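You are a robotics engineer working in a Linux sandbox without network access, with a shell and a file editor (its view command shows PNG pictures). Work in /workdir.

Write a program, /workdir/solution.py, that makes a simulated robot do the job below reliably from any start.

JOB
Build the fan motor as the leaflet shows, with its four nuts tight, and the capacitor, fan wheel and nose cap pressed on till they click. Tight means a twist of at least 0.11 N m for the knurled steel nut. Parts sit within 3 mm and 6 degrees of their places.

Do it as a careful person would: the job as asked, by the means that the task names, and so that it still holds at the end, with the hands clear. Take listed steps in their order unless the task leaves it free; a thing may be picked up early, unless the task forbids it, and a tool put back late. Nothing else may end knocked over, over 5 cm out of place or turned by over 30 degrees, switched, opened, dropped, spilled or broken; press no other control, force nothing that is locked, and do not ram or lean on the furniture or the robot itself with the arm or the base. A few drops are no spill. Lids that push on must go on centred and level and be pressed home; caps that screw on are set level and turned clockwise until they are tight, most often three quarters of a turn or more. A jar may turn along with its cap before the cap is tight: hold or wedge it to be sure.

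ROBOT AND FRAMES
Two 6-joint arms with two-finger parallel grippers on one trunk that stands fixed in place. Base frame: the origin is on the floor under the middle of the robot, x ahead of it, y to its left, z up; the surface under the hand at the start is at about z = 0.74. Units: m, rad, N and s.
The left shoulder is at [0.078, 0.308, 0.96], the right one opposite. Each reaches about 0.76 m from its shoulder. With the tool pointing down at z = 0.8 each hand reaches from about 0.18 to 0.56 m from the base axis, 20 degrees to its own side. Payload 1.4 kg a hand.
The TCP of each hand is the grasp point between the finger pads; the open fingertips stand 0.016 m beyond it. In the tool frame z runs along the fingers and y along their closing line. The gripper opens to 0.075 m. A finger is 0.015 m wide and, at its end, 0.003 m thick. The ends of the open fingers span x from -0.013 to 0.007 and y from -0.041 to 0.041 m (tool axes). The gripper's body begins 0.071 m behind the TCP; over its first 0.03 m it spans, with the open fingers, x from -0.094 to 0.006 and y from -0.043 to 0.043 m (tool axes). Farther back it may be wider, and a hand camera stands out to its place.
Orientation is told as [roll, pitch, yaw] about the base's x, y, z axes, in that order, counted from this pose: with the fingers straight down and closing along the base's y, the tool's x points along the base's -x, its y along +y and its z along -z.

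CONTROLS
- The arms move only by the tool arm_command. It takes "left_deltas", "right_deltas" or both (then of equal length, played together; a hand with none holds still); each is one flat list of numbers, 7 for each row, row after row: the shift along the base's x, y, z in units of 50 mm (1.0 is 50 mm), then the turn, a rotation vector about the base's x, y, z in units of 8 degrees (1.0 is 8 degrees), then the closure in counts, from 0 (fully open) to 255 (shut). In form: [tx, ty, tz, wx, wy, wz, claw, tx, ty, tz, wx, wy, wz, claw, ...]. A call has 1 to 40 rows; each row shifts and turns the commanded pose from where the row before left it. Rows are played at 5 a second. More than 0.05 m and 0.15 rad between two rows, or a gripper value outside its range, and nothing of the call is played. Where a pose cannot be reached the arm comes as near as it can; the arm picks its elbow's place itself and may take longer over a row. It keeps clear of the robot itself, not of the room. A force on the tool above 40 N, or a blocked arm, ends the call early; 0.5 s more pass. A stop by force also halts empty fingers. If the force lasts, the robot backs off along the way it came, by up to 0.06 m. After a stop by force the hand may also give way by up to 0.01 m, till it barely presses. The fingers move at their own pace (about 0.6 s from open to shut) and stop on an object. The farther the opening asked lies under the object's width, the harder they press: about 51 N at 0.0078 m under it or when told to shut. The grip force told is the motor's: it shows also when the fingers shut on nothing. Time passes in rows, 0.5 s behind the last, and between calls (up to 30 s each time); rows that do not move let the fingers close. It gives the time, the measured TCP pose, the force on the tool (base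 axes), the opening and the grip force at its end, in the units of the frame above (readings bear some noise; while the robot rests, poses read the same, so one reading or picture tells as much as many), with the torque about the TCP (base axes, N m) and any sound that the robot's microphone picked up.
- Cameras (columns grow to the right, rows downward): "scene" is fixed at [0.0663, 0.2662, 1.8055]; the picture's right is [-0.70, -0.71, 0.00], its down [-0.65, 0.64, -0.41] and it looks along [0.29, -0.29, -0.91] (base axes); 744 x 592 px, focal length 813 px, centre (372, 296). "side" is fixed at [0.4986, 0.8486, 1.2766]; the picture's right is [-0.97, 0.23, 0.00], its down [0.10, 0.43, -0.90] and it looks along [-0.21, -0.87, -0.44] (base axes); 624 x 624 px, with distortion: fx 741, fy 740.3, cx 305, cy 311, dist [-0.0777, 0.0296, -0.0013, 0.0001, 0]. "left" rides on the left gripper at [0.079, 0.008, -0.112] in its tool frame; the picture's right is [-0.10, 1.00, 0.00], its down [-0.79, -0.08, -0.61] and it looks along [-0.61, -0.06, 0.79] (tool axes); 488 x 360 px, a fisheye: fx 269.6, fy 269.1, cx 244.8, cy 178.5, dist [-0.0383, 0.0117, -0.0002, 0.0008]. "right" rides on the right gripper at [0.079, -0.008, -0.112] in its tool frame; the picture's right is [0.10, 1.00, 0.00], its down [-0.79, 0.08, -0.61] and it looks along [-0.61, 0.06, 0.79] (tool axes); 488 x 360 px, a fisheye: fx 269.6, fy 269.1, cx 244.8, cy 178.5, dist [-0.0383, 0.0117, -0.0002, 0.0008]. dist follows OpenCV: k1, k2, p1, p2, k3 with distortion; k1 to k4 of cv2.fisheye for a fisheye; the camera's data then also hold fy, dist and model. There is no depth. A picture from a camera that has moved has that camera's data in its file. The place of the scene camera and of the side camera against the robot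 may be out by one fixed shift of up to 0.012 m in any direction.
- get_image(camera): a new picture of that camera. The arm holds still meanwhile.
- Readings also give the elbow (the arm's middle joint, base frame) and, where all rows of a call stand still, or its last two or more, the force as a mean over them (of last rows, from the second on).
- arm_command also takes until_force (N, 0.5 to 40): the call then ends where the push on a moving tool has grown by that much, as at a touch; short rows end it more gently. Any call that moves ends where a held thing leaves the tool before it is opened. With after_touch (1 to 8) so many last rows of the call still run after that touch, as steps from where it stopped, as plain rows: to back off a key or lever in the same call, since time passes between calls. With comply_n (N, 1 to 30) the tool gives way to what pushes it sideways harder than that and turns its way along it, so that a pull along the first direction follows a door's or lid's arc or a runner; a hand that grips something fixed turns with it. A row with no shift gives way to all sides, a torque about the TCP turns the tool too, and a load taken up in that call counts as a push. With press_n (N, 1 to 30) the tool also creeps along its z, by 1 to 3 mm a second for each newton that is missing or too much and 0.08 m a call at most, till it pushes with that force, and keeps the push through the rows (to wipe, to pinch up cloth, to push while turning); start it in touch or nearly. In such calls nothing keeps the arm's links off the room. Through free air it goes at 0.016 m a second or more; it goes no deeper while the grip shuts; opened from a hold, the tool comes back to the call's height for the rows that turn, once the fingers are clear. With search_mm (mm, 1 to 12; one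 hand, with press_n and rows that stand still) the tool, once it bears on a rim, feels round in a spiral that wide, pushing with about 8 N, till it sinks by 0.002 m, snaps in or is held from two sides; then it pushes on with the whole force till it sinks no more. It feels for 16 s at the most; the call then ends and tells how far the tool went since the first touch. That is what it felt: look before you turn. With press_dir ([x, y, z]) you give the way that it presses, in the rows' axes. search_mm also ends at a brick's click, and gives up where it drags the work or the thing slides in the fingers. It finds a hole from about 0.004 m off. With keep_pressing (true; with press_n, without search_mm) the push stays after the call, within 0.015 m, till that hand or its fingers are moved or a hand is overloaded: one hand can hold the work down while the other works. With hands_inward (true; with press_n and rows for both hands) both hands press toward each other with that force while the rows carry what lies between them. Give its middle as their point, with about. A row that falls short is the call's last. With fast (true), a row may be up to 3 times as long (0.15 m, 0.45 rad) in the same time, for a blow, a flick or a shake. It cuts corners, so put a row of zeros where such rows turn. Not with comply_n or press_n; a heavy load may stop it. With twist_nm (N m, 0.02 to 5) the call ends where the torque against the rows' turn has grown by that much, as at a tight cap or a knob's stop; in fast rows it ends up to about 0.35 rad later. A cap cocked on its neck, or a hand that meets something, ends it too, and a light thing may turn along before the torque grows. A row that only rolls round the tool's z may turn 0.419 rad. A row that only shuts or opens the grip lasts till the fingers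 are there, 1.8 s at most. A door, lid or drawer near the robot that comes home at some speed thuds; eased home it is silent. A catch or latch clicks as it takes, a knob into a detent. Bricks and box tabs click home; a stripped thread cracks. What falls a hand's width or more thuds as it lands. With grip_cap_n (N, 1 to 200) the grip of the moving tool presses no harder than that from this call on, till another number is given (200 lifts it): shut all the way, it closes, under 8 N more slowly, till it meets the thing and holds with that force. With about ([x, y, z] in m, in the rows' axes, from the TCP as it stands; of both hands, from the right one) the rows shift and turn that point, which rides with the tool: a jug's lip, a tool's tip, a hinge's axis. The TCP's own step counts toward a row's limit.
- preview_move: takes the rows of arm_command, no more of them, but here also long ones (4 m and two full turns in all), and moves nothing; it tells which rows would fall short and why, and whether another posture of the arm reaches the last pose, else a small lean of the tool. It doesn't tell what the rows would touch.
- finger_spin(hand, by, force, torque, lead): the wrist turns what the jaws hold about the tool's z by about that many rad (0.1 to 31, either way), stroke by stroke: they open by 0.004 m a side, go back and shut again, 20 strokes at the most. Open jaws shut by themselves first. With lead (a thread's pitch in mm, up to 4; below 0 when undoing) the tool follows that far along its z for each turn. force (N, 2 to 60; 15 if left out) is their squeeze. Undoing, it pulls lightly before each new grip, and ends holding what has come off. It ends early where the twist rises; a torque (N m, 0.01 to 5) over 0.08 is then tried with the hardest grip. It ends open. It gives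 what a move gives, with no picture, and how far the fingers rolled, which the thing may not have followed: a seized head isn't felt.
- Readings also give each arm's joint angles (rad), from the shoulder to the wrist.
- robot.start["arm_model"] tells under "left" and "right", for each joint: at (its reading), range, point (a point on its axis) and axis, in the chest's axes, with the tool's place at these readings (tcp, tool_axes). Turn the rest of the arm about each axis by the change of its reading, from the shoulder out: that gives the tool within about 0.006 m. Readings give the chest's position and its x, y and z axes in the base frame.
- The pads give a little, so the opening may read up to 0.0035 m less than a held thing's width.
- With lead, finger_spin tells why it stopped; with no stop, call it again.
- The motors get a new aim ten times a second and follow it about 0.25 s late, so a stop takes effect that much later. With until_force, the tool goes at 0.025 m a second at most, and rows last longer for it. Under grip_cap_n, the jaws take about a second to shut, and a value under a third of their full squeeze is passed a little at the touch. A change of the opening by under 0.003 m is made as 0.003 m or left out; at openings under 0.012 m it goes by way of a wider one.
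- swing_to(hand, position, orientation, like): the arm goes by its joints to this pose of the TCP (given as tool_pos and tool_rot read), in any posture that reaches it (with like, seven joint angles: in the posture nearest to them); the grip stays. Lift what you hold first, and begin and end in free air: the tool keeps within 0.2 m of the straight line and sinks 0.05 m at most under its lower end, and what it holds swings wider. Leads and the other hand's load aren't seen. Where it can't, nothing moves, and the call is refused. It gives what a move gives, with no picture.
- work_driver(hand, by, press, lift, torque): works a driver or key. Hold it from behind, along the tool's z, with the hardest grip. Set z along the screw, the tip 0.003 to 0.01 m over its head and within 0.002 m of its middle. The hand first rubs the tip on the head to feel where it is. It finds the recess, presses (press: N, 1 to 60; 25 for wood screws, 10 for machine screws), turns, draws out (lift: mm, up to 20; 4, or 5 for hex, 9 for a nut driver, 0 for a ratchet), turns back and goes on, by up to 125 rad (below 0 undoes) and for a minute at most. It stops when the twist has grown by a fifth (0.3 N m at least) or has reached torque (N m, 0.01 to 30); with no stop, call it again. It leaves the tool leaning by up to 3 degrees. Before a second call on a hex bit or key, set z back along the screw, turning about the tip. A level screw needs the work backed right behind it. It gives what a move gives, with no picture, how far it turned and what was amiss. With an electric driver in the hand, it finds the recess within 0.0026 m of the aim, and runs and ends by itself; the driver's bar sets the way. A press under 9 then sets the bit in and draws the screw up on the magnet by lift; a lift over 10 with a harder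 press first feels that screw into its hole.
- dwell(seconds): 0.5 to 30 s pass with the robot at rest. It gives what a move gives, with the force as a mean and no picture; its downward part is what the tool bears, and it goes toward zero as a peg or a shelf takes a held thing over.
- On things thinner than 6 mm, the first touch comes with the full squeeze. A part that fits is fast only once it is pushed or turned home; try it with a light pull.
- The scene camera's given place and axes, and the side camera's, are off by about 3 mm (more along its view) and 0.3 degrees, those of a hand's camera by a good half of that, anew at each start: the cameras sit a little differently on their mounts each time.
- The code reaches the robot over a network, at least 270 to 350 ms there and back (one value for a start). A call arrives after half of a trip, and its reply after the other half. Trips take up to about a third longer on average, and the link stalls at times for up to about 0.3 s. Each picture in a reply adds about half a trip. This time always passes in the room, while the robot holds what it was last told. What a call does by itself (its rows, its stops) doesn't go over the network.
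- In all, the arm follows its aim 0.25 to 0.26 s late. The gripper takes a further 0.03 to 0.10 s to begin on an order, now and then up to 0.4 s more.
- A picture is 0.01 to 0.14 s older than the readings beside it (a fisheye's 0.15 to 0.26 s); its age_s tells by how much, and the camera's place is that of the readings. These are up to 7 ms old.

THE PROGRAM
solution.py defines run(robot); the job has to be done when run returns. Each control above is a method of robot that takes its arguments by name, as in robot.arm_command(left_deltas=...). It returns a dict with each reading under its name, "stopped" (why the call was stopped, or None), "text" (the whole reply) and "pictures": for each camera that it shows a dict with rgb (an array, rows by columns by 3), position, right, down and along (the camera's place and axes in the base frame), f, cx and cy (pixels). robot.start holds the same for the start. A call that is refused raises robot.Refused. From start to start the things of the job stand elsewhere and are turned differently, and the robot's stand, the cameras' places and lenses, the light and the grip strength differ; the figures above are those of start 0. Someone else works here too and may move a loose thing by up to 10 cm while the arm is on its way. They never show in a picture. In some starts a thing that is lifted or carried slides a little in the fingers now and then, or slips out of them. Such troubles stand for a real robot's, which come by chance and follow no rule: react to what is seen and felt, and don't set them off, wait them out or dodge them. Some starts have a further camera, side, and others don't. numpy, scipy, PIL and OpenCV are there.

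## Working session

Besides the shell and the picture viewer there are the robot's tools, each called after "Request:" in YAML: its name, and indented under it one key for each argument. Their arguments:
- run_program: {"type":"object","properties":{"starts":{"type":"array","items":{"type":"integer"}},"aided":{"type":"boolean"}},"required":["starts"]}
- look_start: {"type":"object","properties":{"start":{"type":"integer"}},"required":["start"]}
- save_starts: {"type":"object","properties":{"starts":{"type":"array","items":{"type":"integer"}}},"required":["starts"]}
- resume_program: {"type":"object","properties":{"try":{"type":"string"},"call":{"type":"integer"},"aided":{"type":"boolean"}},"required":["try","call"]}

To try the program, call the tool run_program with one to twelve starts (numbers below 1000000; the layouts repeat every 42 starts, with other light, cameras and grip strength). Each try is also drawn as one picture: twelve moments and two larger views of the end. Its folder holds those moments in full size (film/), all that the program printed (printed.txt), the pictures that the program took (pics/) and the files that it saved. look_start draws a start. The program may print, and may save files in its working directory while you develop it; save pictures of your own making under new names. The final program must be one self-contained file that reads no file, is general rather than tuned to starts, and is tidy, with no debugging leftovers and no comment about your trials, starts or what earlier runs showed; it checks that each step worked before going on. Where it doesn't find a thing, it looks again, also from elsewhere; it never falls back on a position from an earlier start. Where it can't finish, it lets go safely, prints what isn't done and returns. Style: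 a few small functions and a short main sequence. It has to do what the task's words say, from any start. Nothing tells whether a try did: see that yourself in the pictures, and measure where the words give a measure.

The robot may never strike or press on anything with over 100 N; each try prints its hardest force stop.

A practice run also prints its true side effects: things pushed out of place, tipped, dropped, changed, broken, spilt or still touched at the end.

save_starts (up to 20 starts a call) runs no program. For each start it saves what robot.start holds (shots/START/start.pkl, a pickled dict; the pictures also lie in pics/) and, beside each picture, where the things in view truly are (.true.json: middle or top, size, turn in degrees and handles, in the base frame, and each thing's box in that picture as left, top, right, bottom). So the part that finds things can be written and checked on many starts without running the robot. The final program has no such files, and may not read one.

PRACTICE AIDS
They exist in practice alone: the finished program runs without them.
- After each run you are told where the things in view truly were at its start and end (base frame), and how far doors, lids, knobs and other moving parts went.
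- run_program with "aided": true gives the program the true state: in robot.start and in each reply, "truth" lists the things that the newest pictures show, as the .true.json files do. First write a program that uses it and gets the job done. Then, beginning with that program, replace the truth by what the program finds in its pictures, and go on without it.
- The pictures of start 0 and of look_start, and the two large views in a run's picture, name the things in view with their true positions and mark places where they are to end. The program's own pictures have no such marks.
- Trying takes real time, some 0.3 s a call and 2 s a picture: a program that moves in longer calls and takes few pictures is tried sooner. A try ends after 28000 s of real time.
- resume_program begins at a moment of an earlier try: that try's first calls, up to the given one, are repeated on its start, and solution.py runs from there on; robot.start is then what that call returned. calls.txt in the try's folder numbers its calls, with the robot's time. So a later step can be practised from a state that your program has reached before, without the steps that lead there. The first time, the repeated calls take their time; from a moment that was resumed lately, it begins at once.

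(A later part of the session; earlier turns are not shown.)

```bash
cd /workdir && cat src/h_plan.py
```

```text
# ---------------------------------------------------------------- choosing a grasp and a way

LEANS = np.array([frame(turn=-Y * lean * DEG) for lean in range(-35, 56, 5)])
TIPS = np.array([(0.007, 0, 0.016), (-0.0055, 0, 0.016)])
PINCH = np.array([-0.001, 0, 0.009])
TO_TAKE, TO_FREE = 0.012, 0.006  # how much wider than a part the fingers open
MEETING = [(0.37, 0, 0.92), (0.31, 0, 0.92)]  # where the hands meet, in the robot's frame
BACK_OFF = frame(-0.07 * Z)  # how a hand draws back from the other
Move = namedtuple("Move", "cost arm width hold goal way", defaults=(np.inf, None, None, None, None, None))


def cheapest(moves):
    return min(moves, key=lambda move: move.cost, default=Move())


def spun(pose, turns):
    """The poses that look like this one."""
    return np.array([pose @ frame(turn=Z * k * 2 * np.pi / turns) for k in range(turns)])


def grasps(kind, pose):
    """The tool poses that grip a part, and the widths between the fingers."""
    tools, widths = [], []
    for width, height, axis in kind.grips:
        if axis is None and abs(pose[2, 2]) > 0.8:
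            axes = spun(pose, ROUND)[:, :3, 1]
        else:
            axes = np.outer((1, -1), unit(np.cross(pose[:3, 2], Z)) if axis is None else pose[:3, :3] @ axis)
        place = carry(pose, Z * height)
        floor = floor_at(place)
        sunk = min(0.0055, place[2] - floor - MM)
        for across in axes[np.abs(axes[:, 2]) < 0.3]:
            upright, back = np.eye(4), unit(np.cross(Z, across))
            upright[:3, :3] = np.c_[back, across, np.cross(back, across)]
            leaning = upright @ LEANS
            rise = (leaning[:, 2, :3] @ (PINCH - TIPS).T).max(1, keepdims=True) - sunk
            step = (floor_at(place - 0.016 * back) - floor_at(place + 0.016 * back)) * (floor < 0)  # keeps off the mat's edge
            leaning[:, :3, 3] = place - leaning[:, :3, :3] @ PINCH + Z * (rise + 0.18 * abs(step)) + 0.27 * step * back
            tools, widths = tools + list(leaning), widths + [width] * len(LEANS)
    return np.array(tools).reshape(-1, 4, 4), widths


def crowding(world, bodies, poses):
    """A cost that grows as the bodies, on a way through some poses, come near to things; infinite where they collide."""
    cost = 0
    for pose in poses:
        gaps = world.gaps_to(bodies, pose)
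        if gaps.min() < -1.5 * MM:
            return np.inf
        cost = max(cost, 3 * np.exp(-gaps / (1.5 * MM)).sum() + np.exp(-gaps.min() / (5 * MM)) + 30 * (gaps.min() < 0.3 * MM))
        if gaps.min() > 0.012:
            break
    return cost


class Planner:
    """Weighs the ways to get one part to its seat."""

    def __init__(self, cell, part, seat):
        self.cell, self.part, self.kind, self.memory = cell, part, part.kind, {}
        self.seats = raised(cell.motor @ spun(seat, self.kind.turns), self.kind.drop)
        self.room = cell.room(cell.arms[0], but=part)
        self.world, self.trunk = Obstacles(self.room), Obstacles(self.room[-1:])

    def crowded(self, tool, width, spare):
        key = (width, spare, (tool * 1e4 + 0.37).round().astype(int).tobytes())
        if key not in self.memory:
            way = (self.cell.arms[0].above(tool, height) for height in (0, 0.012, 0.025, 0.04, 0.06))
            fingers = swept_hand(width - MM, width + spare)
            self.memory[key] = crowding(self.world, fingers, way)
            if tool[0, 3] < self.room[-1][1][0, 3] + 0.35:  # the robot shies away from its own trunk
                self.memory[key] += 600 * (0.02 - self.trunk.gaps_to(fingers, tool).min())
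        return self.memory[key]

    def taking(self, arm, tool, width, pose, itself):
        """The cost of a grasp: for what is near the hand, and for the share of the part that its camera cannot see."""
        eye = (arm.above(tool, 0.02) @ arm.mount)[:3, 3]
        return (crowding(itself, swept_hand(width + TO_TAKE, width + TO_TAKE), [tool, raised(tool, 0.015)])
                + self.crowded(tool, width, TO_TAKE) + 6 * hidden(self.room, eye, carry(pose, self.kind.solids[0].points)).mean())

    def shunned(self, arm, tools):
        """A cost for tool poses like those in which the arm has failed."""
        return sum(3 * np.exp(-(((tools - tool) * (1.6, 1.6, 1.6, 30)) ** 2).sum((-1, -2)))
                   for other, tool in self.cell.failed if other is arm)

    def best(self, pose, goals, extras, way, arms=None, beside=()):
        """The best move from a pose to one of some goals, which have extra costs. The bodies beside go with the part."""
        best, kind = Move(), self.kind
        itself = Obstacles(moved(pose, [(kind.solids, np.eye(4)), *beside]))
        picks, widths = grasps(kind, pose)
        turns = (0, -0.4, -0.8) if kind is NUT and way == "seat" else (0,)
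        grips = inv(pose) @ picks
        if way == "mat" and kind.turns == ROUND:  # any of its diameters may be the one that it is tilted about
            grips = np.array([frame(turn=-Z * np.arctan2(grip[1, 1], grip[0, 1])) @ grip for grip in grips])
        places = np.array([goals[:, None] @ frame(turn=Z * turn) @ grips for turn in turns])
        lean = None if way == "hand" else 20 * DEG
        after = places[0] @ BACK_OFF if way == "hand" else raised(places[0], 0.03 if way == "mat" else kind.depth + 0.02)
        for arm in arms or self.cell.arms:
            costs = strain(arm, picks) + strain(arm, raised(picks, 0.03)) + extras[:, None]
            costs += self.shunned(arm, picks) + self.shunned(arm, places[0])
            if way == "hand":
                costs[places[0, ..., 1, 2] * np.sign(arm.shoulder[1, 3]) > -0.5] = np.inf  # the wrist keeps to its own side
            if way == "seat":
                costs += 8 * (places[0, ..., 2, 2] > -0.73)  # the wrist yields where the fingers lean far
            if len(turns) > 1:
                costs[:, picks[:, 2, 0] > -0.1] = np.inf  # only a view from the side shows which way up a nut is
            able = np.isfinite(costs)
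            costs[able] += strain(arm, places[:, able], lean).mean(0) + strain(arm, after[able], lean)
            taking = {}
            for g, k in zip(*np.unravel_index(np.argsort(costs, axis=None), costs.shape)):
                cost, width = costs[g, k], widths[k]
                if cost >= best.cost:
                    break
                if way != "seat" and k not in taking:
                    taking[k] = self.taking(arm, picks[k], width, pose, itself)
                for place in places[:, g, k]:
                    if cost + taking.get(k, 0) < best.cost:
                        cost += self.crowded(place, width, TO_FREE) / len(turns)
                if cost < best.cost and k not in taking:
                    taking[k] = self.taking(arm, picks[k], width, pose, itself)
                if cost + taking.get(k, 0) < best.cost:
                    hold = inv(picks[k]) @ pose
                    best = Move(cost + taking[k], arm, width, hold, places[0, g, k] @ hold, way)
        return best

    def to_seat(self, pose, **limits):
        """The best move of an upright part to its seat."""
        return self.best(pose, self.seats, np.zeros(len(self.seats)), "seat", **limits) if pose[2, 2] > 0.8 else Move()

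    def meetings(self):
        """For each giving arm: the poses in which the other hand can take the part, their costs, and that hand."""
        found = []
        for giver, taker in itertools.permutations(self.cell.arms):
            last = self.to_seat(self.seats[0], arms=[taker])
            tools = np.vstack([hand_poses(carry(taker.base, point), np.arange(-12, 12) * 15 * DEG, [0, 0.2, 0.4])
                               for point in MEETING])
            for hold in spun(last.hold, min(self.kind.turns, 12)) if last.arm else []:
                waiting = moved(inv(hold), hand(last.width + TO_TAKE) + [(CAMERA, np.eye(4))])
                costs = 2 * strain(taker, tools) + last.cost
                found.append((giver, (tools @ hold)[costs < last.cost + 6], costs[costs < last.cost + 6], waiting))
        return found

    def to_hand(self, pose):
        """The best move of a part that lies on the mat to where the other hand can take it upright."""
        if floor_at(carry(pose, self.kind.middle)) < 0:
            return Move()
        return cheapest(self.best(pose, goals, costs, "hand", [giver], waiting) for giver, goals, costs, waiting in self.meetings)

    def free_spots(self):
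        """A few places on the mat, far apart, with room to set the part down."""
        spots = np.mgrid[-0.15:0.08:0.02, -0.3:0.3:0.02, 0:1].reshape(3, -1).T
        points = self.world.points[(self.world.points[:, 2] > 0) & (self.world.points[:, 2] < 0.15)]
        room = cdist(spots[:, :2], points[:, :2]).min(1) - self.kind.radius
        chosen = []
        while room.max() > 0.015 and len(chosen) < 7:
            chosen.append(spots[np.argmax(np.minimum(room, 0.05) - 0.05 * np.abs(spots[:, 1]) - (room <= 0.015))])
            room[np.linalg.norm(spots - chosen[-1], axis=1) < 0.075] = 0
        return chosen

    def stages(self, tilt, ways):
        """Poses in which to let go of the part so that it comes to rest with a tilt; with the costs from there on."""
        kind, goals, extras = self.kind, [], []
        slips = [0, 20, -20][:3 if kind.lying else 1] + [40, -40] * (kind is NOSE)
        for spot in self.free_spots():
            cost = None
            for yaw in range(0, 360, 45 if tilt else 15):
                if cost is None or tilt or kind.turns < ROUND:
                    cost = cheapest(way(resting(kind, spot, tilt, yaw)) for way in ways).cost + 5
                for slip in slips:
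                    alike = spun(resting(kind, spot, tilt + slip, yaw), 2 if tilt % 180 else 1)
                    goals, extras = goals + list(alike), extras + [cost + 0.15 * abs(slip)] * len(alike)
        return np.array(goals).reshape(-1, 4, 4), np.array(extras)

    def next_move(self):
        """The move to the seat; or, where that is awkward, to a place from which it is easier."""
        kind, pose = self.kind, self.part.pose
        ways = [lambda start: self.to_seat(start) if kind.stands or start[2, 2] > 0.8 else self.to_hand(start)]
        move = ways[0](pose)
        for tilt in [0] * kind.stands + kind.lying + [180] * int(pose[2, 2] < -0.8):
            if move.cost < 5 + 10 * len(ways):
                break
            goals, extras = self.stages(tilt, ways)
            ways.append(functools.partial(self.best, goals=goals, extras=extras, way="mat"))
            move = cheapest([move, ways[-1](pose)])
        return move


def widest_arc(cell, nut):
    """The arm and its tool poses, in clockwise order, for the widest stroke round a nut at its seat."""
    width = NUT.grips[0][0]
    tools = grasps(NUT, cell.motor @ nut.seat)[0].reshape(ROUND, -1, 4, 4)[::-1, 7:]
    world, shaft = Obstacles(cell.room(cell.arms[0], but=nut)), Obstacles([(ROTOR.solids, cell.motor @ ROTOR.seats[0])])
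    fingers = swept_hand(width - MM, width + TO_FREE + MM)
    stretches = [np.maximum(-0.6 - arm.angles_to(tools, arm.angles)[..., 2], 0) for arm in cell.arms]
    strains = np.array([strain(arm, tools) + (stretch / 0.15) ** 2 for arm, stretch in zip(cell.arms, stretches)])
    for k in np.argwhere(np.isfinite(strains).any(0)):
        gap, beside = (bodies.gaps_to(fingers, tools[tuple(k)]).min() / MM for bodies in (world, shaft))
        strains[(..., *k)] += np.inf if gap < 1.5 else 4 * np.exp(-gap / 2) + 50 * np.exp(-beside / 1.45)
    arcs = [(strains[a, steps % ROUND, lean].max() + 40 / count, a, lean, steps % ROUND)
            for a, first, lean in np.argwhere(np.isfinite(strains)) for count in range(2, 11)
            for steps in [np.arange(first, first + count + 1)]]
    cost, a, lean, steps = min(arcs, key=lambda arc: arc[0], default=(np.inf,) * 4)
    if cost == np.inf:
        raise Trouble("no hand has room to turn a nut")
    return cell.arms[a], tools[steps, lean]
```

```bash
cd /workdir && cat src/i_work.py
```

```text
# ---------------------------------------------------------------- taking and setting down

def refit(cell, view, part, doubt):
    """Corrects the pose of a part by a view; gives the fit."""
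    fit = Fit([view], [part.body], doubt, part.middle, cell.bodies(but=part))
    log('  refit',part.kind.name,'q %.2f n %d'%(fit.quality,fit.count),six(fit.step))
    if fit.quality > 0.33:
        part.pose = fit.motion @ part.pose
    log_shot(cell,view,part,'%.2f'%fit.quality)
    return fit


def slack(arm, shift, slide):
    """The doubt about a part that may have shifted between the pads and slid down by so many mm."""
    axes, swing = np.kron(np.eye(2), arm.tool[:3, :3]), 3 * max(shift, slide)
    own = np.diag(np.square([shift * MM, 0.2 * MM, shift * MM, 0.3 * DEG, swing * DEG, 0.3 * DEG]))
    return axes @ own @ axes.T + spread(0, slide, 0, 0.6 * swing)


def centred(kind, hold, move):
    """The pose in the hand into which the shutting fingers force a part."""
    _, height, axis = next(grip for grip in kind.grips if grip[0] == move.width)
    across = unit(hold[1, :3] * (1, 1, 0)) if axis is None else move.hold[1, :3]
    place = carry(hold, Z * height)
    return twist(np.r_[-Y * place[1], np.cross(hold[:3, :3] @ across, Y)], place) @ hold


def holds(arm):
    """Whether the part is still between the fingers."""
    return arm.part and arm.opening > min(width for width, _, _ in arm.part.kind.grips) - 4.5 * MM


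def come_to(arm, goal, within):
    if not arm.settle(goal, within):
        raise Trouble("the arm does not get there")


def confirm(cell, view, part, doubt):
    """Makes sure that a part is where and how it was seen, as far as the view shows it."""
    kind, known, fit = part.kind, cell.bodies(but=part), refit(cell, view, part, doubt)
    if fit.count < 18:
        return
    if part in cell.loose():
        own, other = Part(kind, part.pose, fit), identify([view], kind, part.middle, known) if fit.quality < SURE else None
        log('  other',pose_txt(other) if other and other.fit else '','%.2f'%other.quality if other else '','own %.2f'%own.quality)
        if changed := other and other.quality > max(own.quality + 0.08, LIKELY + 0.05):
            part.pose = other.pose
        askew = abs(unit(view.eye - part.middle) @ part.pose[:3, 2]) < 0.7 + 0.18 * abs(part.pose[2, 2])
        if kind in TWO_ENDED and askew and turn_round([view], part, doubt, known, 0.02) or changed:
            part.home = None
            raise Trouble("the %s lies in another way" % kind.name)
    if fit.quality < 0.3:
        cell.duds.append(part.middle)
        raise Trouble("the %s is not where it was" % kind.name)


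def take(cell, part, move):
    """Shuts a hand on a part that rests or that the other hand holds out."""
    arm, kind, giver = move.arm, part.kind, cell.other(move.arm)
    top = carry(part.pose, kind.corners)[:, 2].max()
    doubt = spread(3, 3, 2, 3) if giver.part else spread(2, 0.2, 1.5 if kind in (CAPACITOR, FAN) else 0.2, 4)
    grasp = part.pose @ inv(move.hold)
    cell.open_clear(arm, move.width + TO_TAKE)
    cell.travel(arm, arm.above(grasp, max(0.03, top + 0.03 - grasp[2, 3])))
    confirm(cell, cell.look(arm), part, doubt)
    come_to(arm, raised(part.pose @ inv(move.hold), 0.012), 1.2 * MM)
    refit(cell, cell.look(arm), part, 0.3 * doubt)
    come_to(arm, part.pose @ inv(move.hold), 1.2 * MM)
    hold = centred(kind, inv(arm.tool) @ part.pose, move)
    with suppress(Trouble):  # the robot may take a part that squashes for one that has left
        arm.go(opening=move.width - 0.5 * MM if kind is FELT else 0)
    log('  gap %.1f force %.1f'%(arm.opening*1000,arm.feel('grip_force')))
    if not -4.5 * MM < arm.opening - move.width < 3 * MM or arm.feel("grip_force") < 1.5:
        cell.duds.append(part.middle)
        raise Trouble("the fingers missed the %s" % kind.name)
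    arm.part, arm.hold, arm.clicked = part, hold, False
    if giver.part:
        giver.part = None
        with suppress(Trouble):  # the robot may stop it short of its other hand
            giver.go(giver.tool @ BACK_OFF, opening=giver.opening + TO_TAKE)
    view, part.pose = cell.look(arm), arm.tool @ hold
    refit(cell, view, part, slack(arm, 0.6, 0.3))
    arm.hold = inv(arm.tool) @ part.pose
    log('  hold off plan',six(gap_between(arm.hold,move.hold)))


def pick(cell, part, move):
    """Takes a part up."""
    arm = move.arm
    take(cell, part, move)
    part.home, low = part.pose, arm.tool
    arm.go(raised(low, 0.014))
    if arm.tool[2, 3] < low[2, 3] + 0.003 and part.kind is not CORE:  # the core's weight alone holds the arm down
        raise Trouble("the %s does not come up" % part.kind.name)
    arm.go(arm.above(low, 0.035))
    watch(cell, arm)


def hand_over(cell, planner, move):
    """Holds the part out and takes it with the other hand. Gives that hand's move."""
    giver, part = move.arm, move.arm.part
    cell.travel(giver, holding(giver, move.goal))
    watch(cell, giver)
    beside = moved(inv(giver.hold), hand(giver.opening) + [(CAMERA, np.eye(4))])
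    move = planner.to_seat(part.pose, arms=[cell.other(giver)], beside=beside)
    log_move(part,move)
    if move.arm is None:
        raise Trouble("the other hand cannot take the %s" % part.kind.name)
    take(cell, part, move)
    part.home = frame(planner.free_spots()[0]) @ frame(turn=rotvec(part.pose))
    return move


def watch(cell, arm):
    """Looks where the hand and the motor are, and whether the part has slid in the fingers."""
    part, view = arm.part, cell.look(arm)
    if not holds(arm):
        raise Trouble("the %s slipped from the fingers" % part.kind.name)
    if size(arm.tool[:2, 3]) < 0.1:
        cell.find_motor(view)
    part.pose, known, loose = arm.tool @ arm.hold, cell.bodies(but=part), slack(arm, 0.4, 2)
    firm, slid = (Fit([view], [part.body], doubt, part.middle, known, 100) for doubt in (slack(arm, 0.15, 0.15), loose))
    log('  watch firm %.2f n %d'%(firm.quality,firm.count),six(firm.step),'slid %.2f'%slid.quality,six(slid.step))
    fit = slid if slid.quality > max(0.4, 1.3 * firm.quality + 0.05) else firm
    pose = fit.motion @ part.pose
    if fit.quality < 0.42 and fit.count > 15:
        swings = [twist(np.r_[0, 0, 0, angle * arm.tool[:3, 1]], carry(arm.tool, PINCH)) for angle in (0, -0.3, 0.3, -0.6, 0.6)]
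        drops = np.arange(0, 0.005 + 0.3 * part.kind.height, 0.004)
        far = match([view], part.kind, [(swing @ raised(part.pose, -drop), loose) for swing in swings for drop in drops], known)
        log('  far %.2f'%far.quality,six(gap_between(far.pose,part.pose)) if far.quality else '')
        if far.quality > max(0.42, 1.35 * fit.quality):
            fit, pose = far.fit, far.pose
    if fit.quality > 0.33:
        part.pose, arm.hold = pose, inv(arm.tool) @ pose
    log_shot(cell,view,part,'%.2f %.2f'%(firm.quality,slid.quality))


def holding(arm, pose, height=0.0):
    """The tool pose that holds the part so high above a pose."""
    return raised(pose @ inv(arm.hold), height)


def height_over(arm, pose):
    return (arm.tool @ arm.hold - pose)[2, 3]


def let_go(arm):
    """Opens the fingers a little and draws the hand up."""
    if arm.part:
        arm.part.pose = arm.tool @ arm.hold
    arm.rest()
    arm.go(opening=arm.opening + TO_FREE + MM)
    arm.part = None
    arm.go(arm.above(arm.tool, 0.03))


def set_down(cell, arm, pose):
    """Sets the held part down in a free place."""
    cell.travel(arm, arm.above(holding(arm, pose), 0.03))
    watch(cell, arm)
    arm.settle(holding(arm, pose, 0.008), 2 * MM)
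    arm.go(holding(arm, pose, -MM), speed=0.02)
    let_go(arm)


# ---------------------------------------------------------------- putting parts in

PITCH = 0.75 * MM
NUDGES = np.array([(0, 0), (-1, 0), (1, 0), (0, 0), (0, 0.8), (0, -0.8), (-2, 0), (2, 0)]) * MM


def rub(arm, centre, radii, force=0):
    """Circles round a tool pose, so that the part finds its hole."""
    circle = np.arange(9) * np.pi / 4
    arm.go(centre, *[frame((r * np.cos(a), r * np.sin(a), 0)) @ centre for r in radii for a in circle], centre, force=force)


def sink(arm, pose, height):
    """Lowers the held part to a height above a pose; tells whether it got there."""
    goal = holding(arm, pose, height)
    arm.go(goal, speed=0.015)
    log('  sink to %.1f'%(height*1000),six(gap_between(arm.tool@arm.hold,pose)),arm.feel('force'))
    for lift, radii, force in (-0.002, (0.002, 0.003), 0), (0.001, (0.003, 0.005), 3):
        if height_over(arm, pose) > height + 0.003:
            rub(arm, holding(arm, pose, height_over(arm, pose) + lift), radii, force)
            arm.go(goal, speed=0.015)
            log('  rubbed     ',six(gap_between(arm.tool@arm.hold,pose)),arm.feel('force'))
    lack = height_over(arm, pose) - height
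    arm.learn(raised(goal, lack), 0.3)
    return lack < 0.003


def hover(cell, arm, seat, height, nudge):
    """Holds the part at a height over its seat, nudged along and across the line of sight. Gives the pose aimed at."""
    for _ in range(2):
        watch(cell, arm)
        across = unit(arm.tool[:3, 1] * (1, 1, 0))
        pose = frame(nudge @ [np.cross(across, Z), across]) @ cell.motor @ seat
        arm.settle(holding(arm, pose, height), 0.8 * MM, 2)
    log('  hover',nudge*1000,six(gap_between(arm.tool@arm.hold,pose)))
    return pose


def press(arm, pose):
    """Pushes the held part down towards a pose, harder and harder, and eases off; tells whether it clicks."""
    goal, most = holding(arm, pose), 31 if arm.part.kind is FAN else 22
    for force in range(3, most + 12, 3):
        if arm.clicked or arm.feel("force")[2] > most or height_over(arm, pose) < -0.004 - force * 0.3 * MM:
            break
        arm.go(goal, force=force)
        log('  press %.0f'%force,six(gap_between(arm.tool@arm.hold,pose)),arm.feel('force'),arm.clicked)
    arm.go(goal)
    log('  eased',six(gap_between(arm.tool@arm.hold,pose)),arm.feel('force'),arm.clicked)
    return arm.clicked


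def lower(cell, arm, seat):
    """Lowers the held part into its seat in short steps. Where it catches, lifts it a little and tries again."""
    kind = arm.part.kind
    level = kind.depth
    for nudge in NUDGES:
        pose, sunk = hover(cell, arm, seat, level + 0.003, nudge), True
        height = min(level, height_over(arm, pose))
        while sunk and height > kind.drop:
            height = max(min(height + 0.001, height_over(arm, pose)) - 0.006, kind.drop)
            sunk = sink(arm, pose, height)
        if kind.clicks and height_over(arm, pose) < 0.008 and press(arm, pose):
            return
        if sunk and not kind.clicks:
            watch(cell, arm)
            if height_over(arm, pose) < kind.drop + 0.004 and size((arm.part.pose - pose)[:2, 3]) < 0.004:
                return
        astray = size((arm.tool @ arm.hold - pose)[:2, 3]) > 0.004
        level = kind.depth if astray else max(height_over(arm, pose) + 0.5 * MM, 0.006 * kind.clicks)
        arm.go(raised(arm.tool, level + 0.01 - height_over(arm, pose)))
    raise Trouble("the %s does not go in" % kind.name)


def clings(arm):
    """Whether the held nut withstands a light tug upward and away from the motor's middle."""
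    before = arm.tool
    arm.go(frame(0.008 * unit((before @ arm.hold)[:3, 3] * (1, 1, 0)) + 0.006 * Z) @ before, speed=0.025)
    log('  tug %.1f'%(size((arm.tool - before)[:2, 3])*1000),six(gap_between(arm.tool,before)),arm.feel('force'))
    if fast := size((arm.tool - before)[:2, 3]) < 0.0055:
        arm.go(before, speed=0.025)
    return fast


def start_nut(cell, arm, seat):
    """Sets the held nut on its stud and turns it into the thread."""
    for nudge in 1.5 * NUDGES - (1.2 * MM, 0):  # the leaning fingers creep forward as they press
        pose = hover(cell, arm, seat, NUT.depth + 0.002, nudge)
        down = [holding(arm, pose @ frame(turn=-Z * turn), 0.0025) for turn in (0, 0.4, 0.8)]
        arm.go(down[0], speed=0.015)
        log('  nut down  ',six(gap_between(arm.tool@arm.hold,pose)),arm.feel('force'))
        rub(arm, down[0], (0.002, 0.003))
        log('  nut rubbed',six(gap_between(arm.tool@arm.hold,pose)),arm.feel('force'))
        arm.go(*down[1:])
        log('  nut turned',six(gap_between(arm.tool@arm.hold,pose)),arm.feel('force'))
        if clings(arm):
            return
        arm.go(raised(arm.tool, 0.01), raised(down[0], 0.014))
    raise Trouble("a nut does not go on its stud")


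def check_seat(cell, arm, part):
    """Makes sure that a part is in its seat, or a nut on its stud; gives how far above the seat it is."""
    view, kind = cell.look(arm), part.kind
    cell.find_motor(view)
    fit, lift, caught = over_seat([view], kind, cell.motor @ part.seat, cell.bodies(but=part))
    part.pose = raised(cell.motor @ part.seat, lift)
    log('  seated q %.2f n %d lift %.1f'%(fit.quality,fit.count,lift*1000),six(fit.step))
    log_shot(cell,view,part,'seat %.2f'%fit.quality)
    if fit.quality < 0.1 and fit.count > 20 or caught and not kind.clicks:
        part.seat = None
        raise Trouble("the %s is not in its seat" % kind.name)
    return lift


def insert(cell, arm, goal):
    """Puts the held part into the motor."""
    part, kind, motor = arm.part, arm.part.kind, cell.motor
    part.bound = seat = raised(inv(motor) @ goal, -kind.drop)
    cell.travel(arm, holding(arm, motor @ seat, max(kind.depth + 0.012, 0.075 - seat[2, 3])))
    if height_over(arm, motor @ seat) > kind.depth + 0.02:
        watch(cell, arm)
        arm.go(holding(arm, cell.motor @ seat, kind.depth + 0.012), speed=0.04)
    try:
        (start_nut if kind is NUT else lower)(cell, arm, seat)
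    except Trouble:
        inside = holds(arm) and height_over(arm, cell.motor @ seat) < min(kind.depth, 0.01)
        if inside and (cell.motor - motor)[2, 3] > 0.005:  # the part sits so fast that the motor has come up with it
            cell.motor = motor
            for height in 0.002, -0.002:
                sink(arm, motor @ seat, height)
        elif not (kind.clicks and arm.clicked):
            raise
    part.seat = seat
    let_go(arm)
    check_seat(cell, arm, part)


def tighten(cell, nut):
    """Turns a nut down in strokes till it has twice taken well over the torque that counts as tight."""
    arm, arc = widest_arc(cell, nut)
    width, firm = NUT.grips[0][0], 0
    log('  arc',len(arc),tool_txt(arm,arc[0]),tool_txt(arm,arc[-1]))
    cell.open_clear(arm, width + TO_FREE + MM)
    cell.travel(arm, raised(arc[0], 0.03))
    cell.look(arm)
    come_to(arm, raised(arc[0], 0.018), MM)
    for stroke in range(int(9 * ROUND / (len(arc) - 1))):
        if stroke % 3 == 0:
            lift = check_seat(cell, arm, nut)
            come_to(arm, raised(arc[0], lift), 1.5 * MM)
        if stroke == 0:
            arm.go(opening=0)
            if arm.opening < width - 4.5 * MM:
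                nut.seat = None
                raise Trouble("a nut came off its stud")
        lift -= PITCH * (len(arc) - 1) / ROUND
        for k, piece in enumerate(np.array_split(raised(arc[1:], max(lift, 0) - 0.7 * MM), len(arc) // 2 if lift < MM else 1)):
            arm.go(*piece, opening=None if k else 0)
            if size((arm.tool - piece[-1])[:3, 3]) > 0.009:
                raise Trouble("the hand is pushed aside as it turns a nut")
            nut.twists.append(arm.feel("moment")[2])
            firm += lift < 1.8 * MM and nut.twists[-1] > min(np.median(nut.twists), 0.08) + 0.17
            log('  stroke',stroke,'lift %.2f'%(lift*1000),'Mz',nut.twists[-1],k,six(gap_between(arm.tool,piece[-1]))[:3],arm.feel('force'),'gap %.1f'%(arm.opening*1000),arm.reply.get('heard',''))
            if firm == 2:
                return let_go(arm)
        if arm.opening < width - 4.5 * MM:
            raise Trouble("the fingers slipped off a nut")
        arm.go(*raised(arc[-2::-1], max(lift, 0)), opening=width + TO_FREE + MM)
    raise Trouble("a nut does not get tight")


# ---------------------------------------------------------------- the job

def clear_hands(cell):
    """After a mishap: puts what a hand holds back where it came from, and frees the hands."""
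    for arm in cell.arms:
        arm.rest()
        if holds(arm) and arm.part.seat is None:
            arm.go(raised(arm.tool, 0.02 + arm.part.kind.depth * (size(arm.tool[:2, 3]) < 0.07)), speed=0.03)
            set_down(cell, arm, arm.part.home)
        elif arm.part or arm.feel("grip_force") > 1.5:
            let_go(arm)


def advance(cell, kind, seat):
    """Moves a part of this kind into its seat, or to a place from which that is easier."""
    part = cell.find(kind)
    planner, part.home = Planner(cell, part, seat), part.pose
    move = planner.next_move()
    log_move(part,move)
    if move.arm is None:
        cell.duds.append(part.middle)
        raise Trouble("no hand can take the %s to its place" % kind.name)
    cell.failed.append((move.arm, part.pose @ inv(move.hold)))
    pick(cell, part, move)
    cell.failed[-1] = move.arm, move.goal @ inv(move.hold)
    if move.way == "hand":
        move = hand_over(cell, planner, move)
    (insert if move.way == "seat" else set_down)(cell, move.arm, move.goal)
    cell.failed.pop()


def install(cell, kind, seat):
    """Gets a part into its seat, by as many moves and tries as that takes."""
    troubled, cell.failed = False, []
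    for _ in range(14):
        try:
            if troubled:
                clear_hands(cell)
            troubled = False
            for part in cell.loose():
                if part.home is not None:
                    cell.find_again(part)
            for part in cell.parts:
                if part.kind is kind and part.seat is not None and size((part.seat - seat)[:3, 3]) < MM:
                    return tighten(cell, part) if kind is NUT else None
            advance(cell, kind, seat)
        except Lost:
            raise
        except (Trouble, cell.robot.Refused) as trouble:
            print("trying again:", trouble)
            log_trouble(cell,trouble)
            troubled = True
    raise Trouble("the %s could not be put in" % kind.name)


def run(robot):
    cell = Cell(robot)
    steps = [(kind, seat) for kind in STEPS for seat in kind.seats]
    try:
        cell.find_bench()
        while steps:
            install(cell, *steps[0])
            steps.pop(0)
    except Trouble as trouble:
        print("stopped:", trouble, "- not done:", ", ".join(kind.name for kind, _ in steps))
        with suppress(Trouble):
            clear_hands(cell)
    for arm in cell.arms:
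        with suppress(Trouble):
            cell.park(arm)
```

```bash
cd /workdir && cat src/f_arm.py src/g_cell.py
```

```text
# ---------------------------------------------------------------- an arm that learns its own errors

DOWN = np.diag([-1.0, 1.0, -1.0, 1.0])
WIDEST = 0.0752
AT_EASE = angles_for(frame(0.24 * X) @ DOWN)
ERRORS = np.array([
    (0.025, 0.025, 0.006, 0.015, 0.015, 0.02),  # the robot's stand against the bench
    (0.015, 0.015, 0.02, 0.045, 0.045, 0.035),  # the joints' zeros
    (1e-5, 0.001, 0.001, 0.008, 0.02, 1e-5),  # their give under the arm's weight, per N m
    (0.001, 0.001, 0.001, 0.003, 0.003, 0.003),  # the hand against the last joint
    (0.0025, 0.001, 0.0012, 0.002, 0.002, 0.002),  # play, which changes as the joints move
]).ravel()
PLAY = np.array([0.006, 0.05, 0.05, 0.08, 0.08, 0.08])  # the travel over which it changes


class Arm:
    """One arm. Readings and aims are in the robot's frame, tool poses in the bench frame."""

    def __init__(self, robot, side):
        self.robot, self.side, self.mount = robot, side, MOUNTS[side]
        self.shoulder = frame((0.06, 0.3 if side == "left" else -0.3, 0.96))
        self.stand, self.base, self.errors, self.doubt = np.eye(4), np.eye(4), np.zeros(30), np.diag(ERRORS ** 2)
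        self.claw, self.part, self.hold, self.angles, self.clicked = 0, None, None, None, False
        self.read(robot.start)
        self.aim, self.lead = self.reading, np.zeros(6)
        fingers = Fit([View(robot.start["pictures"][side], self.mount, [])], hand(self.opening), spread(1.5, 1.5, 0.2, 0.2),
                      self.mount[:3, 3])
        self.mount = inv(fingers.motion) @ self.mount

    def read(self, reply):
        self.reading = frame(reply[self.side + "_tool_pos"])
        self.reading[:3, :3] = Rotation.from_euler("xyz", reply[self.side + "_tool_rot"]).as_matrix() @ DOWN[:3, :3]
        self.opening, self.reply = reply[self.side + "_finger_gap"], reply
        self.listen(reply)
        angles = angles_for(inv(self.shoulder) @ self.reading)
        if self.angles is not None:
            self.forget(np.maximum(np.abs(angles - self.angles) - 0.001, 0) / PLAY)
        self.angles = angles

    def listen(self, reply):
        self.clicked |= any(sound in str(reply.get("heard")) for sound in ("snap", "click"))

    def forget(self, share):
        """Makes the play in the joints uncertain again."""
        keep = np.r_[np.ones(24), np.exp(-share * np.ones(6))]
        self.errors = self.errors * keep
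        self.doubt = self.doubt * np.outer(keep, keep) + np.diag((1 - keep ** 2) * ERRORS ** 2)

    def tool_at(self, angles, errors=None):
        """Where the tool truly is at these readings of the joints."""
        stand, zero, give, flange, play = (self.errors if errors is None else errors).reshape(5, 6)
        bent = chain(angles + zero + play + give * weight_torques(angles))[6]
        return frame(stand[:3], stand[3:]) @ self.stand @ self.shoulder @ bent @ frame(flange[:3], flange[3:])

    def angles_to(self, tools, near=None, reach=1.0):
        """The readings of the joints at which the tool truly has these poses."""
        stand, zero, give, flange, play = self.errors.reshape(5, 6)
        bent = angles_for(inv(self.footing @ self.shoulder) @ tools @ inv(frame(flange[:3], flange[3:])), reach)
        return bent - zero - play - give * weight_torques(bent - zero if near is None else near)

    @property
    def footing(self):
        return frame(self.errors[:3], self.errors[3:6]) @ self.stand

    def adopt(self, errors, doubt):
        """Takes on new errors. The robot's frame follows, by way of the posture in which the readings are true."""
        self.errors, self.doubt = errors, doubt
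        self.base = frame((self.tool_at(AT_EASE) - self.shoulder @ chain(AT_EASE)[6])[:3, 3])

    @property
    def tool(self):
        return self.tool_at(self.angles)

    def riders(self):
        """The bodies that move with the tool, in its frame."""
        return hand(self.opening) + [(CAMERA, np.eye(4))] + self.load()

    def load(self):
        return [(self.part.kind.solids, self.hold)] if self.part else []

    def view(self, reply=None):
        reply = reply or self.robot.get_image(camera=self.side)
        self.listen(reply)
        pose = self.tool @ self.mount
        return View(reply["pictures"][self.side], pose, moved(inv(pose), moved(self.tool, hand(self.opening)) + [(TRUNK, self.base)]))

    def locate(self, view, bodies, others=(), extra=0.5):
        """Fits known bodies to the view, with some mm of extra doubt; gives the fit and the arm's errors that follow."""
        tool = self.tool
        slopes = np.array([gap_between(self.tool_at(self.angles, self.errors + 1e-5 * e), tool)
                           for e in np.eye(30)]).T * 1e5
        doubt = slopes @ self.doubt @ slopes.T
        wide = 2 * doubt + spread(extra, extra, 0.1 + 0.1 * extra, 0.1 + 0.1 * extra)
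        fit = Fit([view], bodies, wide, tool[:3, 3], others, round(300 + 200 * extra))
        gain = self.doubt @ slopes.T @ inv(np.eye(6) + fit.info @ (doubt + spread(0.1, 0.1, 0.05, 0.05)))
        pull = (fit.info + inv(wide)) @ gap_between(inv(fit.motion) @ tool, tool)
        return fit, (self.errors + gain @ pull, self.doubt - gain @ fit.info @ slopes @ self.doubt)

    def play(self, aims, behind=0.04):
        """Plays rows through these aims. The tool may end so far behind the last."""
        rows = []
        for aim in aims:
            step = gap_between(aim, self.aim)
            count = int(max(size(step[:3]) / 0.049, size(step[3:]) / 0.149)) + 1
            rows += [[*step[:3] / 0.05 / count, *step[3:] / (8 * DEG) / count, self.claw]] * count
            self.aim = aim
        for first in range(0, len(rows), 40):
            deltas = [float(value) for row in rows[first:first + 40] for value in row]
            self.read(self.robot.arm_command(**{self.side + "_deltas": deltas}))
            if self.reply["stopped"]:
                break
        if stop := self.reply["stopped"] or size((self.aim - self.reading)[:3, 3]) > behind and "fell short":
            self.aim = self.reading
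            self.rest()
            raise Trouble("the %s arm %s" % (self.side, stop))

    def rest(self):
        """Sets the aim where the tool is, so that the arm no longer pushes."""
        aim, self.lead = self.reading, np.zeros(6)
        turn = Rotation.from_matrix(aim[:3, :3] @ DOWN[:3, :3]).as_euler("xyz")
        with suppress(self.robot.Refused):
            self.read(self.robot.swing_to(hand=self.side, position=aim[:3, 3].tolist(), orientation=turn.tolist(),
                                          like=list(self.reply[self.side + "_joint angles"])))
            self.aim = aim

    def aim_for(self, angles):
        return self.shoulder @ chain(angles + self.lead)[6]

    def aims_through(self, stops, speed):
        """Aims along a path through these joint angles."""
        aims, last = [], angles_for(inv(self.shoulder) @ self.aim) - self.lead
        for stop in np.clip(np.reshape(stops, (-1, 6)), LIMITS[:, 0] + 0.01, LIMITS[:, 1] - 0.01):
            fine = [self.aim_for(last + (stop - last) * k / 8) for k in range(9)]
            steps = np.array([gap_between(b, a) for a, b in zip(fine, fine[1:])]).reshape(8, 2, 3)
            count = int(max(8 * (np.linalg.norm(steps, axis=2) / (speed / 5, 0.145)).max(), abs(stop - last)[2] / 0.09)) + 1
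            aims += [self.aim_for(last + (stop - last) * (k + 1) / count) for k in range(count)]
            last = stop
        return aims

    def go(self, *goals, speed=0.07, opening=None, force=0):
        """Moves the tool along straight lines through some poses; with an opening, sets the fingers to it first.
        With a force, aims so far beyond the poses that the tool, borne up there, pushes straight down with it."""
        stops, last = [], self.tool
        if opening is not None:
            self.claw = round(255 * float(np.clip(1 - opening / WIDEST, 0, 1)))
        for goal in goals:
            step = gap_between(goal, last)
            count = int(size(step[:3]) / 0.025 + size(step[3:]) / 0.29) + 1
            stops += [self.angles_to(twist(step * (k + 1) / count, last[:3, 3]) @ last, reach=FULL_REACH) for k in range(count)]
            last = goal
        stops = [stop + push_torques(stop, -force * Z) / GAINS for stop in stops]
        self.play([self.aim] * (opening is not None) + self.aims_through(stops, speed), 0.04 + 0.005 * force)

    def above(self, pose, height):
        """A tool pose so much higher; beside the robot's trunk also farther out."""
        return frame((0.6 * height * (pose[0, 3] < self.base[0, 3] + 0.185), 0, height)) @ pose

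    def learn(self, goal, share):
        """Makes the aim lead the tool by a share of what it lacks to a pose."""
        self.lead = np.clip(self.lead + share * (self.angles_to(goal) - self.angles), -2.5 * DEG, 2.5 * DEG)

    def settle(self, goal, within, tries=3):
        """Comes down on a pose in free air, from above since the joints stick where they reverse. Tells whether it is near."""
        for _ in range(tries):
            self.go(raised(goal, 0.008), raised(goal, 0.008), goal, speed=0.025)
            miss = gap_between(goal, self.tool)
            self.learn(goal, 0.9 if size(miss[:3]) > 2 * MM else 0.5)
            if size(miss[:2]) < within and abs(miss[2]) < 1.5 * MM:
                break
        log('   settle',six(miss)[:3],'lead',(self.lead/DEG).round(1))
        return size(miss[:3]) < 4 * MM

    def feel(self, name):
        return np.array(self.reply[self.side + "_" + name])


# ---------------------------------------------------------------- the work place

EXTREMES = np.array([(0.102, y, -0.105, 1) for y in (-0.024, 0.024)] + [(-0.094, 0, -0.051, 1)])


def hand_poses(point, headings, leans):
    """Tool poses at a point, for all these headings and forward leans of the fingers."""
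    return np.array([frame(point, Z * heading) @ frame(turn=-Y * lean) @ DOWN for heading in headings for lean in leans])


def steps_to(length, longest):
    """Equal steps from above zero to a length."""
    return np.linspace(0, length, 2 + int(length / longest))[1:] if length > MM else []


def strain(arm, tools, lean=20 * DEG):
    """How awkward these tool poses are for the arm, given the best lean or None; infinite where it cannot take them."""
    angles = arm.angles_to(tools, near=arm.angles)
    room, tilt = leeway(angles), np.arccos(np.clip(-tools[..., 2, 2], -1, 1))
    cost = (np.maximum(0.3 - room, 0) / 0.15) ** 2 + angles ** 2 @ (0.3, 0, 0, 0, 0.5, 0.2)
    cost += 0 if lean is None else ((tilt - lean) / (20 * DEG)) ** 2
    extremes = np.swapaxes(tools @ EXTREMES.T, -1, -2)
    return np.where((room > 0.04) & (extremes[..., 2] > floor_at(extremes)).all(-1), cost, np.inf)


class Cell:
    """The robot at its bench, with all that is known about the parts."""

    def __init__(self, robot):
        self.robot, self.arms = robot, [Arm(robot, side) for side in MOUNTS]
        self.parts, self.motor, self.turns = [], np.eye(4), itertools.cycle((0, 0.9, -0.9))
        self.duds = [np.array([x, y, 0]) * MM * 0.98 for x in MAT[0] for y in MAT[1]]  # where faint finds are no parts
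        self.failed = []  # the arms and tool poses that did not work for the present part

    def built(self, but=None):
        seated = [p for p in self.parts if p.seat is not None and p is not but]
        return [(BASE, self.motor)] + [(p.kind.solids, self.motor @ p.seat) for p in seated]

    def loose(self):
        return [p for p in self.parts if p.seat is None and all(p is not arm.part for arm in self.arms)]

    def in_the_way(self):
        """The parts that may hide the bench or the motor."""
        return [p.body for p in self.loose()] + [body for arm in self.arms for body in moved(arm.tool, arm.load())]

    def bodies(self, but=None):
        return [(BENCH, np.eye(4))] + self.built(but) + [p.body for p in self.loose() if p is not but]

    def room(self, arm, but=None):
        """All that stands still."""
        return self.bodies(but) + [(TRUNK, arm.base)]

    def other(self, arm):
        return self.arms[arm is self.arms[0]]

    def find_bench(self):
        """Finds the bench in front of the robot, in the first pictures."""
        for arm in self.arms:
            found = []
            for x, y in itertools.product(np.arange(0.30, 0.65, 0.08), np.arange(-0.25, 0.1, 0.08)):
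                arm.stand = frame((-x, -y, -0.74 + TABLE))
                fit, state = arm.locate(arm.view(self.robot.start), self.bodies())
                found.append((fit.quality * min(fit.count, 300), arm.stand, state))
            _, arm.stand, state = max(found, key=lambda f: f[0])
            arm.adopt(*state)
            arm.rest()

    def look(self, arm):
        """Takes a picture and learns from it where the hand is."""
        other = self.other(arm)
        for _ in range(2):
            view = arm.view()
            if other.part:
                view.riders += moved(inv(view.pose) @ other.tool, hand(other.opening) + [(CAMERA, np.eye(4))])
            known = [(BENCH, np.eye(4))] + self.built(), self.in_the_way()
            fit, state = arm.locate(view, *known)
            if fit.quality < 0.4:
                arm.forget(1)
                wide, other_state = arm.locate(view, *known, 4)
                if wide.quality > 1.2 * fit.quality:
                    fit, state = wide, other_state
            if fit.quality > 0.27:
                arm.adopt(*state)
                view.pose = arm.tool @ arm.mount
                break
        return view

    def find_motor(self, view):
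        """Follows the motor within the play of its jig; where it does not fit there, looks farther."""
        centre, others = carry(self.motor, 0.05 * Z), self.in_the_way()
        fit = Fit([view], self.built(), spread(0.5, 0.01, 0.01, 0.3), centre, others, 30)
        log('   motor q %.2f n %d'%(fit.quality,fit.count),six(fit.step),six(gap_between(self.motor,np.eye(4))))
        if fit.quality < 0.4:
            motion = np.eye(4)
            for doubt in 7, 4, 2:
                far = Fit([view], moved(motion, self.built()), spread(doubt, doubt, doubt / 2, doubt), centre, others, 1200)
                motion = far.motion @ motion
            log('   motor far q %.2f'%far.quality,six(gap_between(motion@self.motor,np.eye(4))))
            if far.quality > max(0.43, 1.2 * fit.quality):
                return self.move_motor(motion @ self.motor)
        if fit.quality > 0.23:
            self.motor = fit.motion @ self.motor

    def move_motor(self, pose):
        """Takes the motor to have this pose; level, unless it has ridden up on its jig."""
        before, corners = self.motor, BASE[0].corners
        level = frame(pose[:3, 3] * (1, 1, 0), rotvec(pose) * Z)
        self.motor = level if np.abs(carry(pose, corners) - carry(level, corners)).max() < 3.5 * MM else pose
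        if np.abs(carry(self.motor, corners) - carry(before, corners)).max() > 5 * MM:
            raise Trouble("the motor has moved")

    def travel(self, arm, goal):
        """Takes the hand to a pose, over all that is in the way."""
        if not self.other(arm).part:
            with suppress(Trouble):
                self.park(self.other(arm))
        self.cross(arm, goal)

    def around(self, arm):
        """All that a hand may run into."""
        other = self.other(arm)
        return Obstacles(self.room(arm) + moved(other.tool, other.riders()))

    def cross(self, arm, goal):
        start, world, riders = arm.tool, self.around(arm), Obstacles(arm.riders())
        ends = np.array([start, goal])
        end_gaps = np.array([world.gaps_to(riders, pose).min() for pose in ends])
        level = max(start[2, 3], goal[2, 3])
        if size(goal[:2, 3] - start[:2, 3]) > 0.06:
            tallest = max([0.04] + [carry(p.pose, p.kind.corners)[:, 2].max() for p in self.loose()])
            level = max(level, tallest + 0.025 + start[2, 3] - carry(start, riders.points)[:, 2].min())
        ways = []
        for top in *(level + np.arange(0, 0.2, 0.03)), -1:
            up, down = ([arm.angles_to(arm.above(pose, h), reach=EASY_REACH) for h in steps_to(top - pose[2, 3], 0.04)] for pose in ends)
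            stops = np.clip([*up, *down[::-1], arm.angles_to(goal, reach=FULL_REACH)], LIMITS[:, 0] + 0.02, LIMITS[:, 1] - 0.02)
            tools = np.array([arm.tool_at(q) for a, b in zip([arm.angles, *stops], stops)
                              for q in np.linspace(a, b, 2 + int(size(b - a) / 0.06))[1:]])
            gaps = np.array([world.gaps_to(riders, tool).min() for tool in tools])
            needs = np.minimum(0.018, (end_gaps - 2 * MM + 0.4 * cdist(tools[:, :2, 3], ends[:, :2, 3])).min(1))
            ways.append((gaps.min() > min(0, end_gaps[0] - MM), (gaps - needs).min(), stops))
            if ways[-1][0] and ways[-1][1] > 0:
                break
        free, margin, stops = max(ways, key=lambda way: way[:2])
        log('   cross ends',np.round(end_gaps*1000,1),'margin %.1f top %.3f'%(margin*1000,top))
        if not free or end_gaps[1] < -MM:
            raise Trouble("there is no free way")
        aims = arm.aims_through(stops, 0.14 if margin > 0 else 0.07)
        arm.play(aims + aims[-1:])
        arm.lead += 0.8 * (stops[-1] - arm.angles)

    def open_clear(self, arm, opening):
        """Opens the fingers, after lifting them to where they have room."""
        if opening > arm.opening:
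            world, fingers = self.around(arm), swept_hand(arm.opening, opening)
            height = next((h for h in np.arange(0, 0.15, 0.01) if world.gaps_to(fingers, arm.above(arm.tool, h)).min() > 0.006), 0)
            if height:
                arm.go(arm.above(arm.tool, height))
        arm.go(opening=opening)

    def park(self, arm):
        side = np.sign(arm.shoulder[1, 3])
        goal = arm.base @ hand_poses((0.27, side * 0.44, 1.0), [side * 0.5], [0.15])[0]
        if size(goal[:3, 3] - arm.tool[:3, 3]) > 0.03:
            self.cross(arm, goal)

    def look_at(self, point, turn):
        """A view down on a point from a safe height; with turn, from one side."""
        tools = hand_poses(point, np.arange(-12, 12) * 15 * DEG, np.arange(-25, 45, 5) * DEG)
        sight = tools[:, :3, :3] @ (-0.31, 0, 0.95)
        eye = tools[:, :3, :3] @ (0.079, 0, -0.112)
        tools[:, :3, 3] += sight * (np.maximum(0.18 + eye[:, 2:], 0.1) - point[2]) / sight[:, 2:] - eye
        best = (np.inf, None, None)
        for arm in self.arms:
            world, riders = Obstacles(self.room(arm)), Obstacles(arm.riders())
            cost = strain(arm, tools, 0) + (arm.angles_to(tools, arm.angles)[:, 5] - turn) ** 2
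            for k in np.argsort(cost):
                if cost[k] >= best[0]:
                    break
                screened = hidden([(TRUNK, arm.base)], (tools[k] @ arm.mount)[:3, 3], point[None] - 0.02 * X)[0]
                if not screened and world.gaps_to(riders, tools[k]).min() > 0.019:
                    best = (cost[k], arm, tools[k])
        if best[1] is None:
            raise Trouble("no hand can look there")
        self.travel(*best[1:])
        return self.look(best[1])

    def survey(self):
        """Looks over the whole bench, each time from another side, for all parts that are not in the motor."""
        rows = zip((0.32, 0.17, 0.02, -0.13, -0.28, -0.43), itertools.cycle([(-0.21, 0.01), (0.01, -0.21)]))
        turn = next(self.turns)
        views = [self.look_at(np.array([x, y, 0]), turn) for y, xs in rows for x in xs]
        self.parts = [p for p in self.parts if p.seat is not None]
        wanted = [kind for kind in STEPS for _ in kind.seats[sum(p.kind is kind for p in self.parts):]]
        self.parts += seek_all(views, wanted, self.room(self.arms[0]), self.duds)
        log_survey(self,views)

    def find_again(self, part):
        """Looks for a part round the place where it was last seen; first in its seat, if it was over that."""
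        views = [self.look_at(part.middle * (1, 1, 0), turn) for turn in (-0.6, 0.6)]
        self.parts.remove(part)
        kind, known = part.kind, self.room(self.arms[0])
        if part.bound is not None and size((part.pose - self.motor @ part.bound)[:2, 3]) < 0.02:
            fit, lift, caught = over_seat(views, kind, self.motor @ part.bound, known)
            there = Part(kind, raised(self.motor @ part.bound, lift), fit)
            log('  in seat?',kind.name,'%.2f %.2f lift %.1f'%(fit.quality,belief(views,there,known),lift*1000))
            if belief(views, there, known) > 0.35 and lift > -0.003:
                there.quality, there.bound = 1, part.bound
                there.seat = None if caught or kind.clicks else part.bound
                return self.parts.append(there)
        self.parts = seek_all(views, [kind], known, self.duds, part.middle) + self.parts
        log_found(self,views,part)

    def find(self, kind):
        """The plainest loose part of this kind."""
        for surveys in itertools.count():
            if parts := [part for part in self.loose() if part.kind is kind]:
                return max(parts, key=lambda part: part.quality)
            if surveys == 4:
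                raise Lost("no %s is to be seen" % kind.name)
            if surveys > 1:
                self.duds = []
            self.survey()
```

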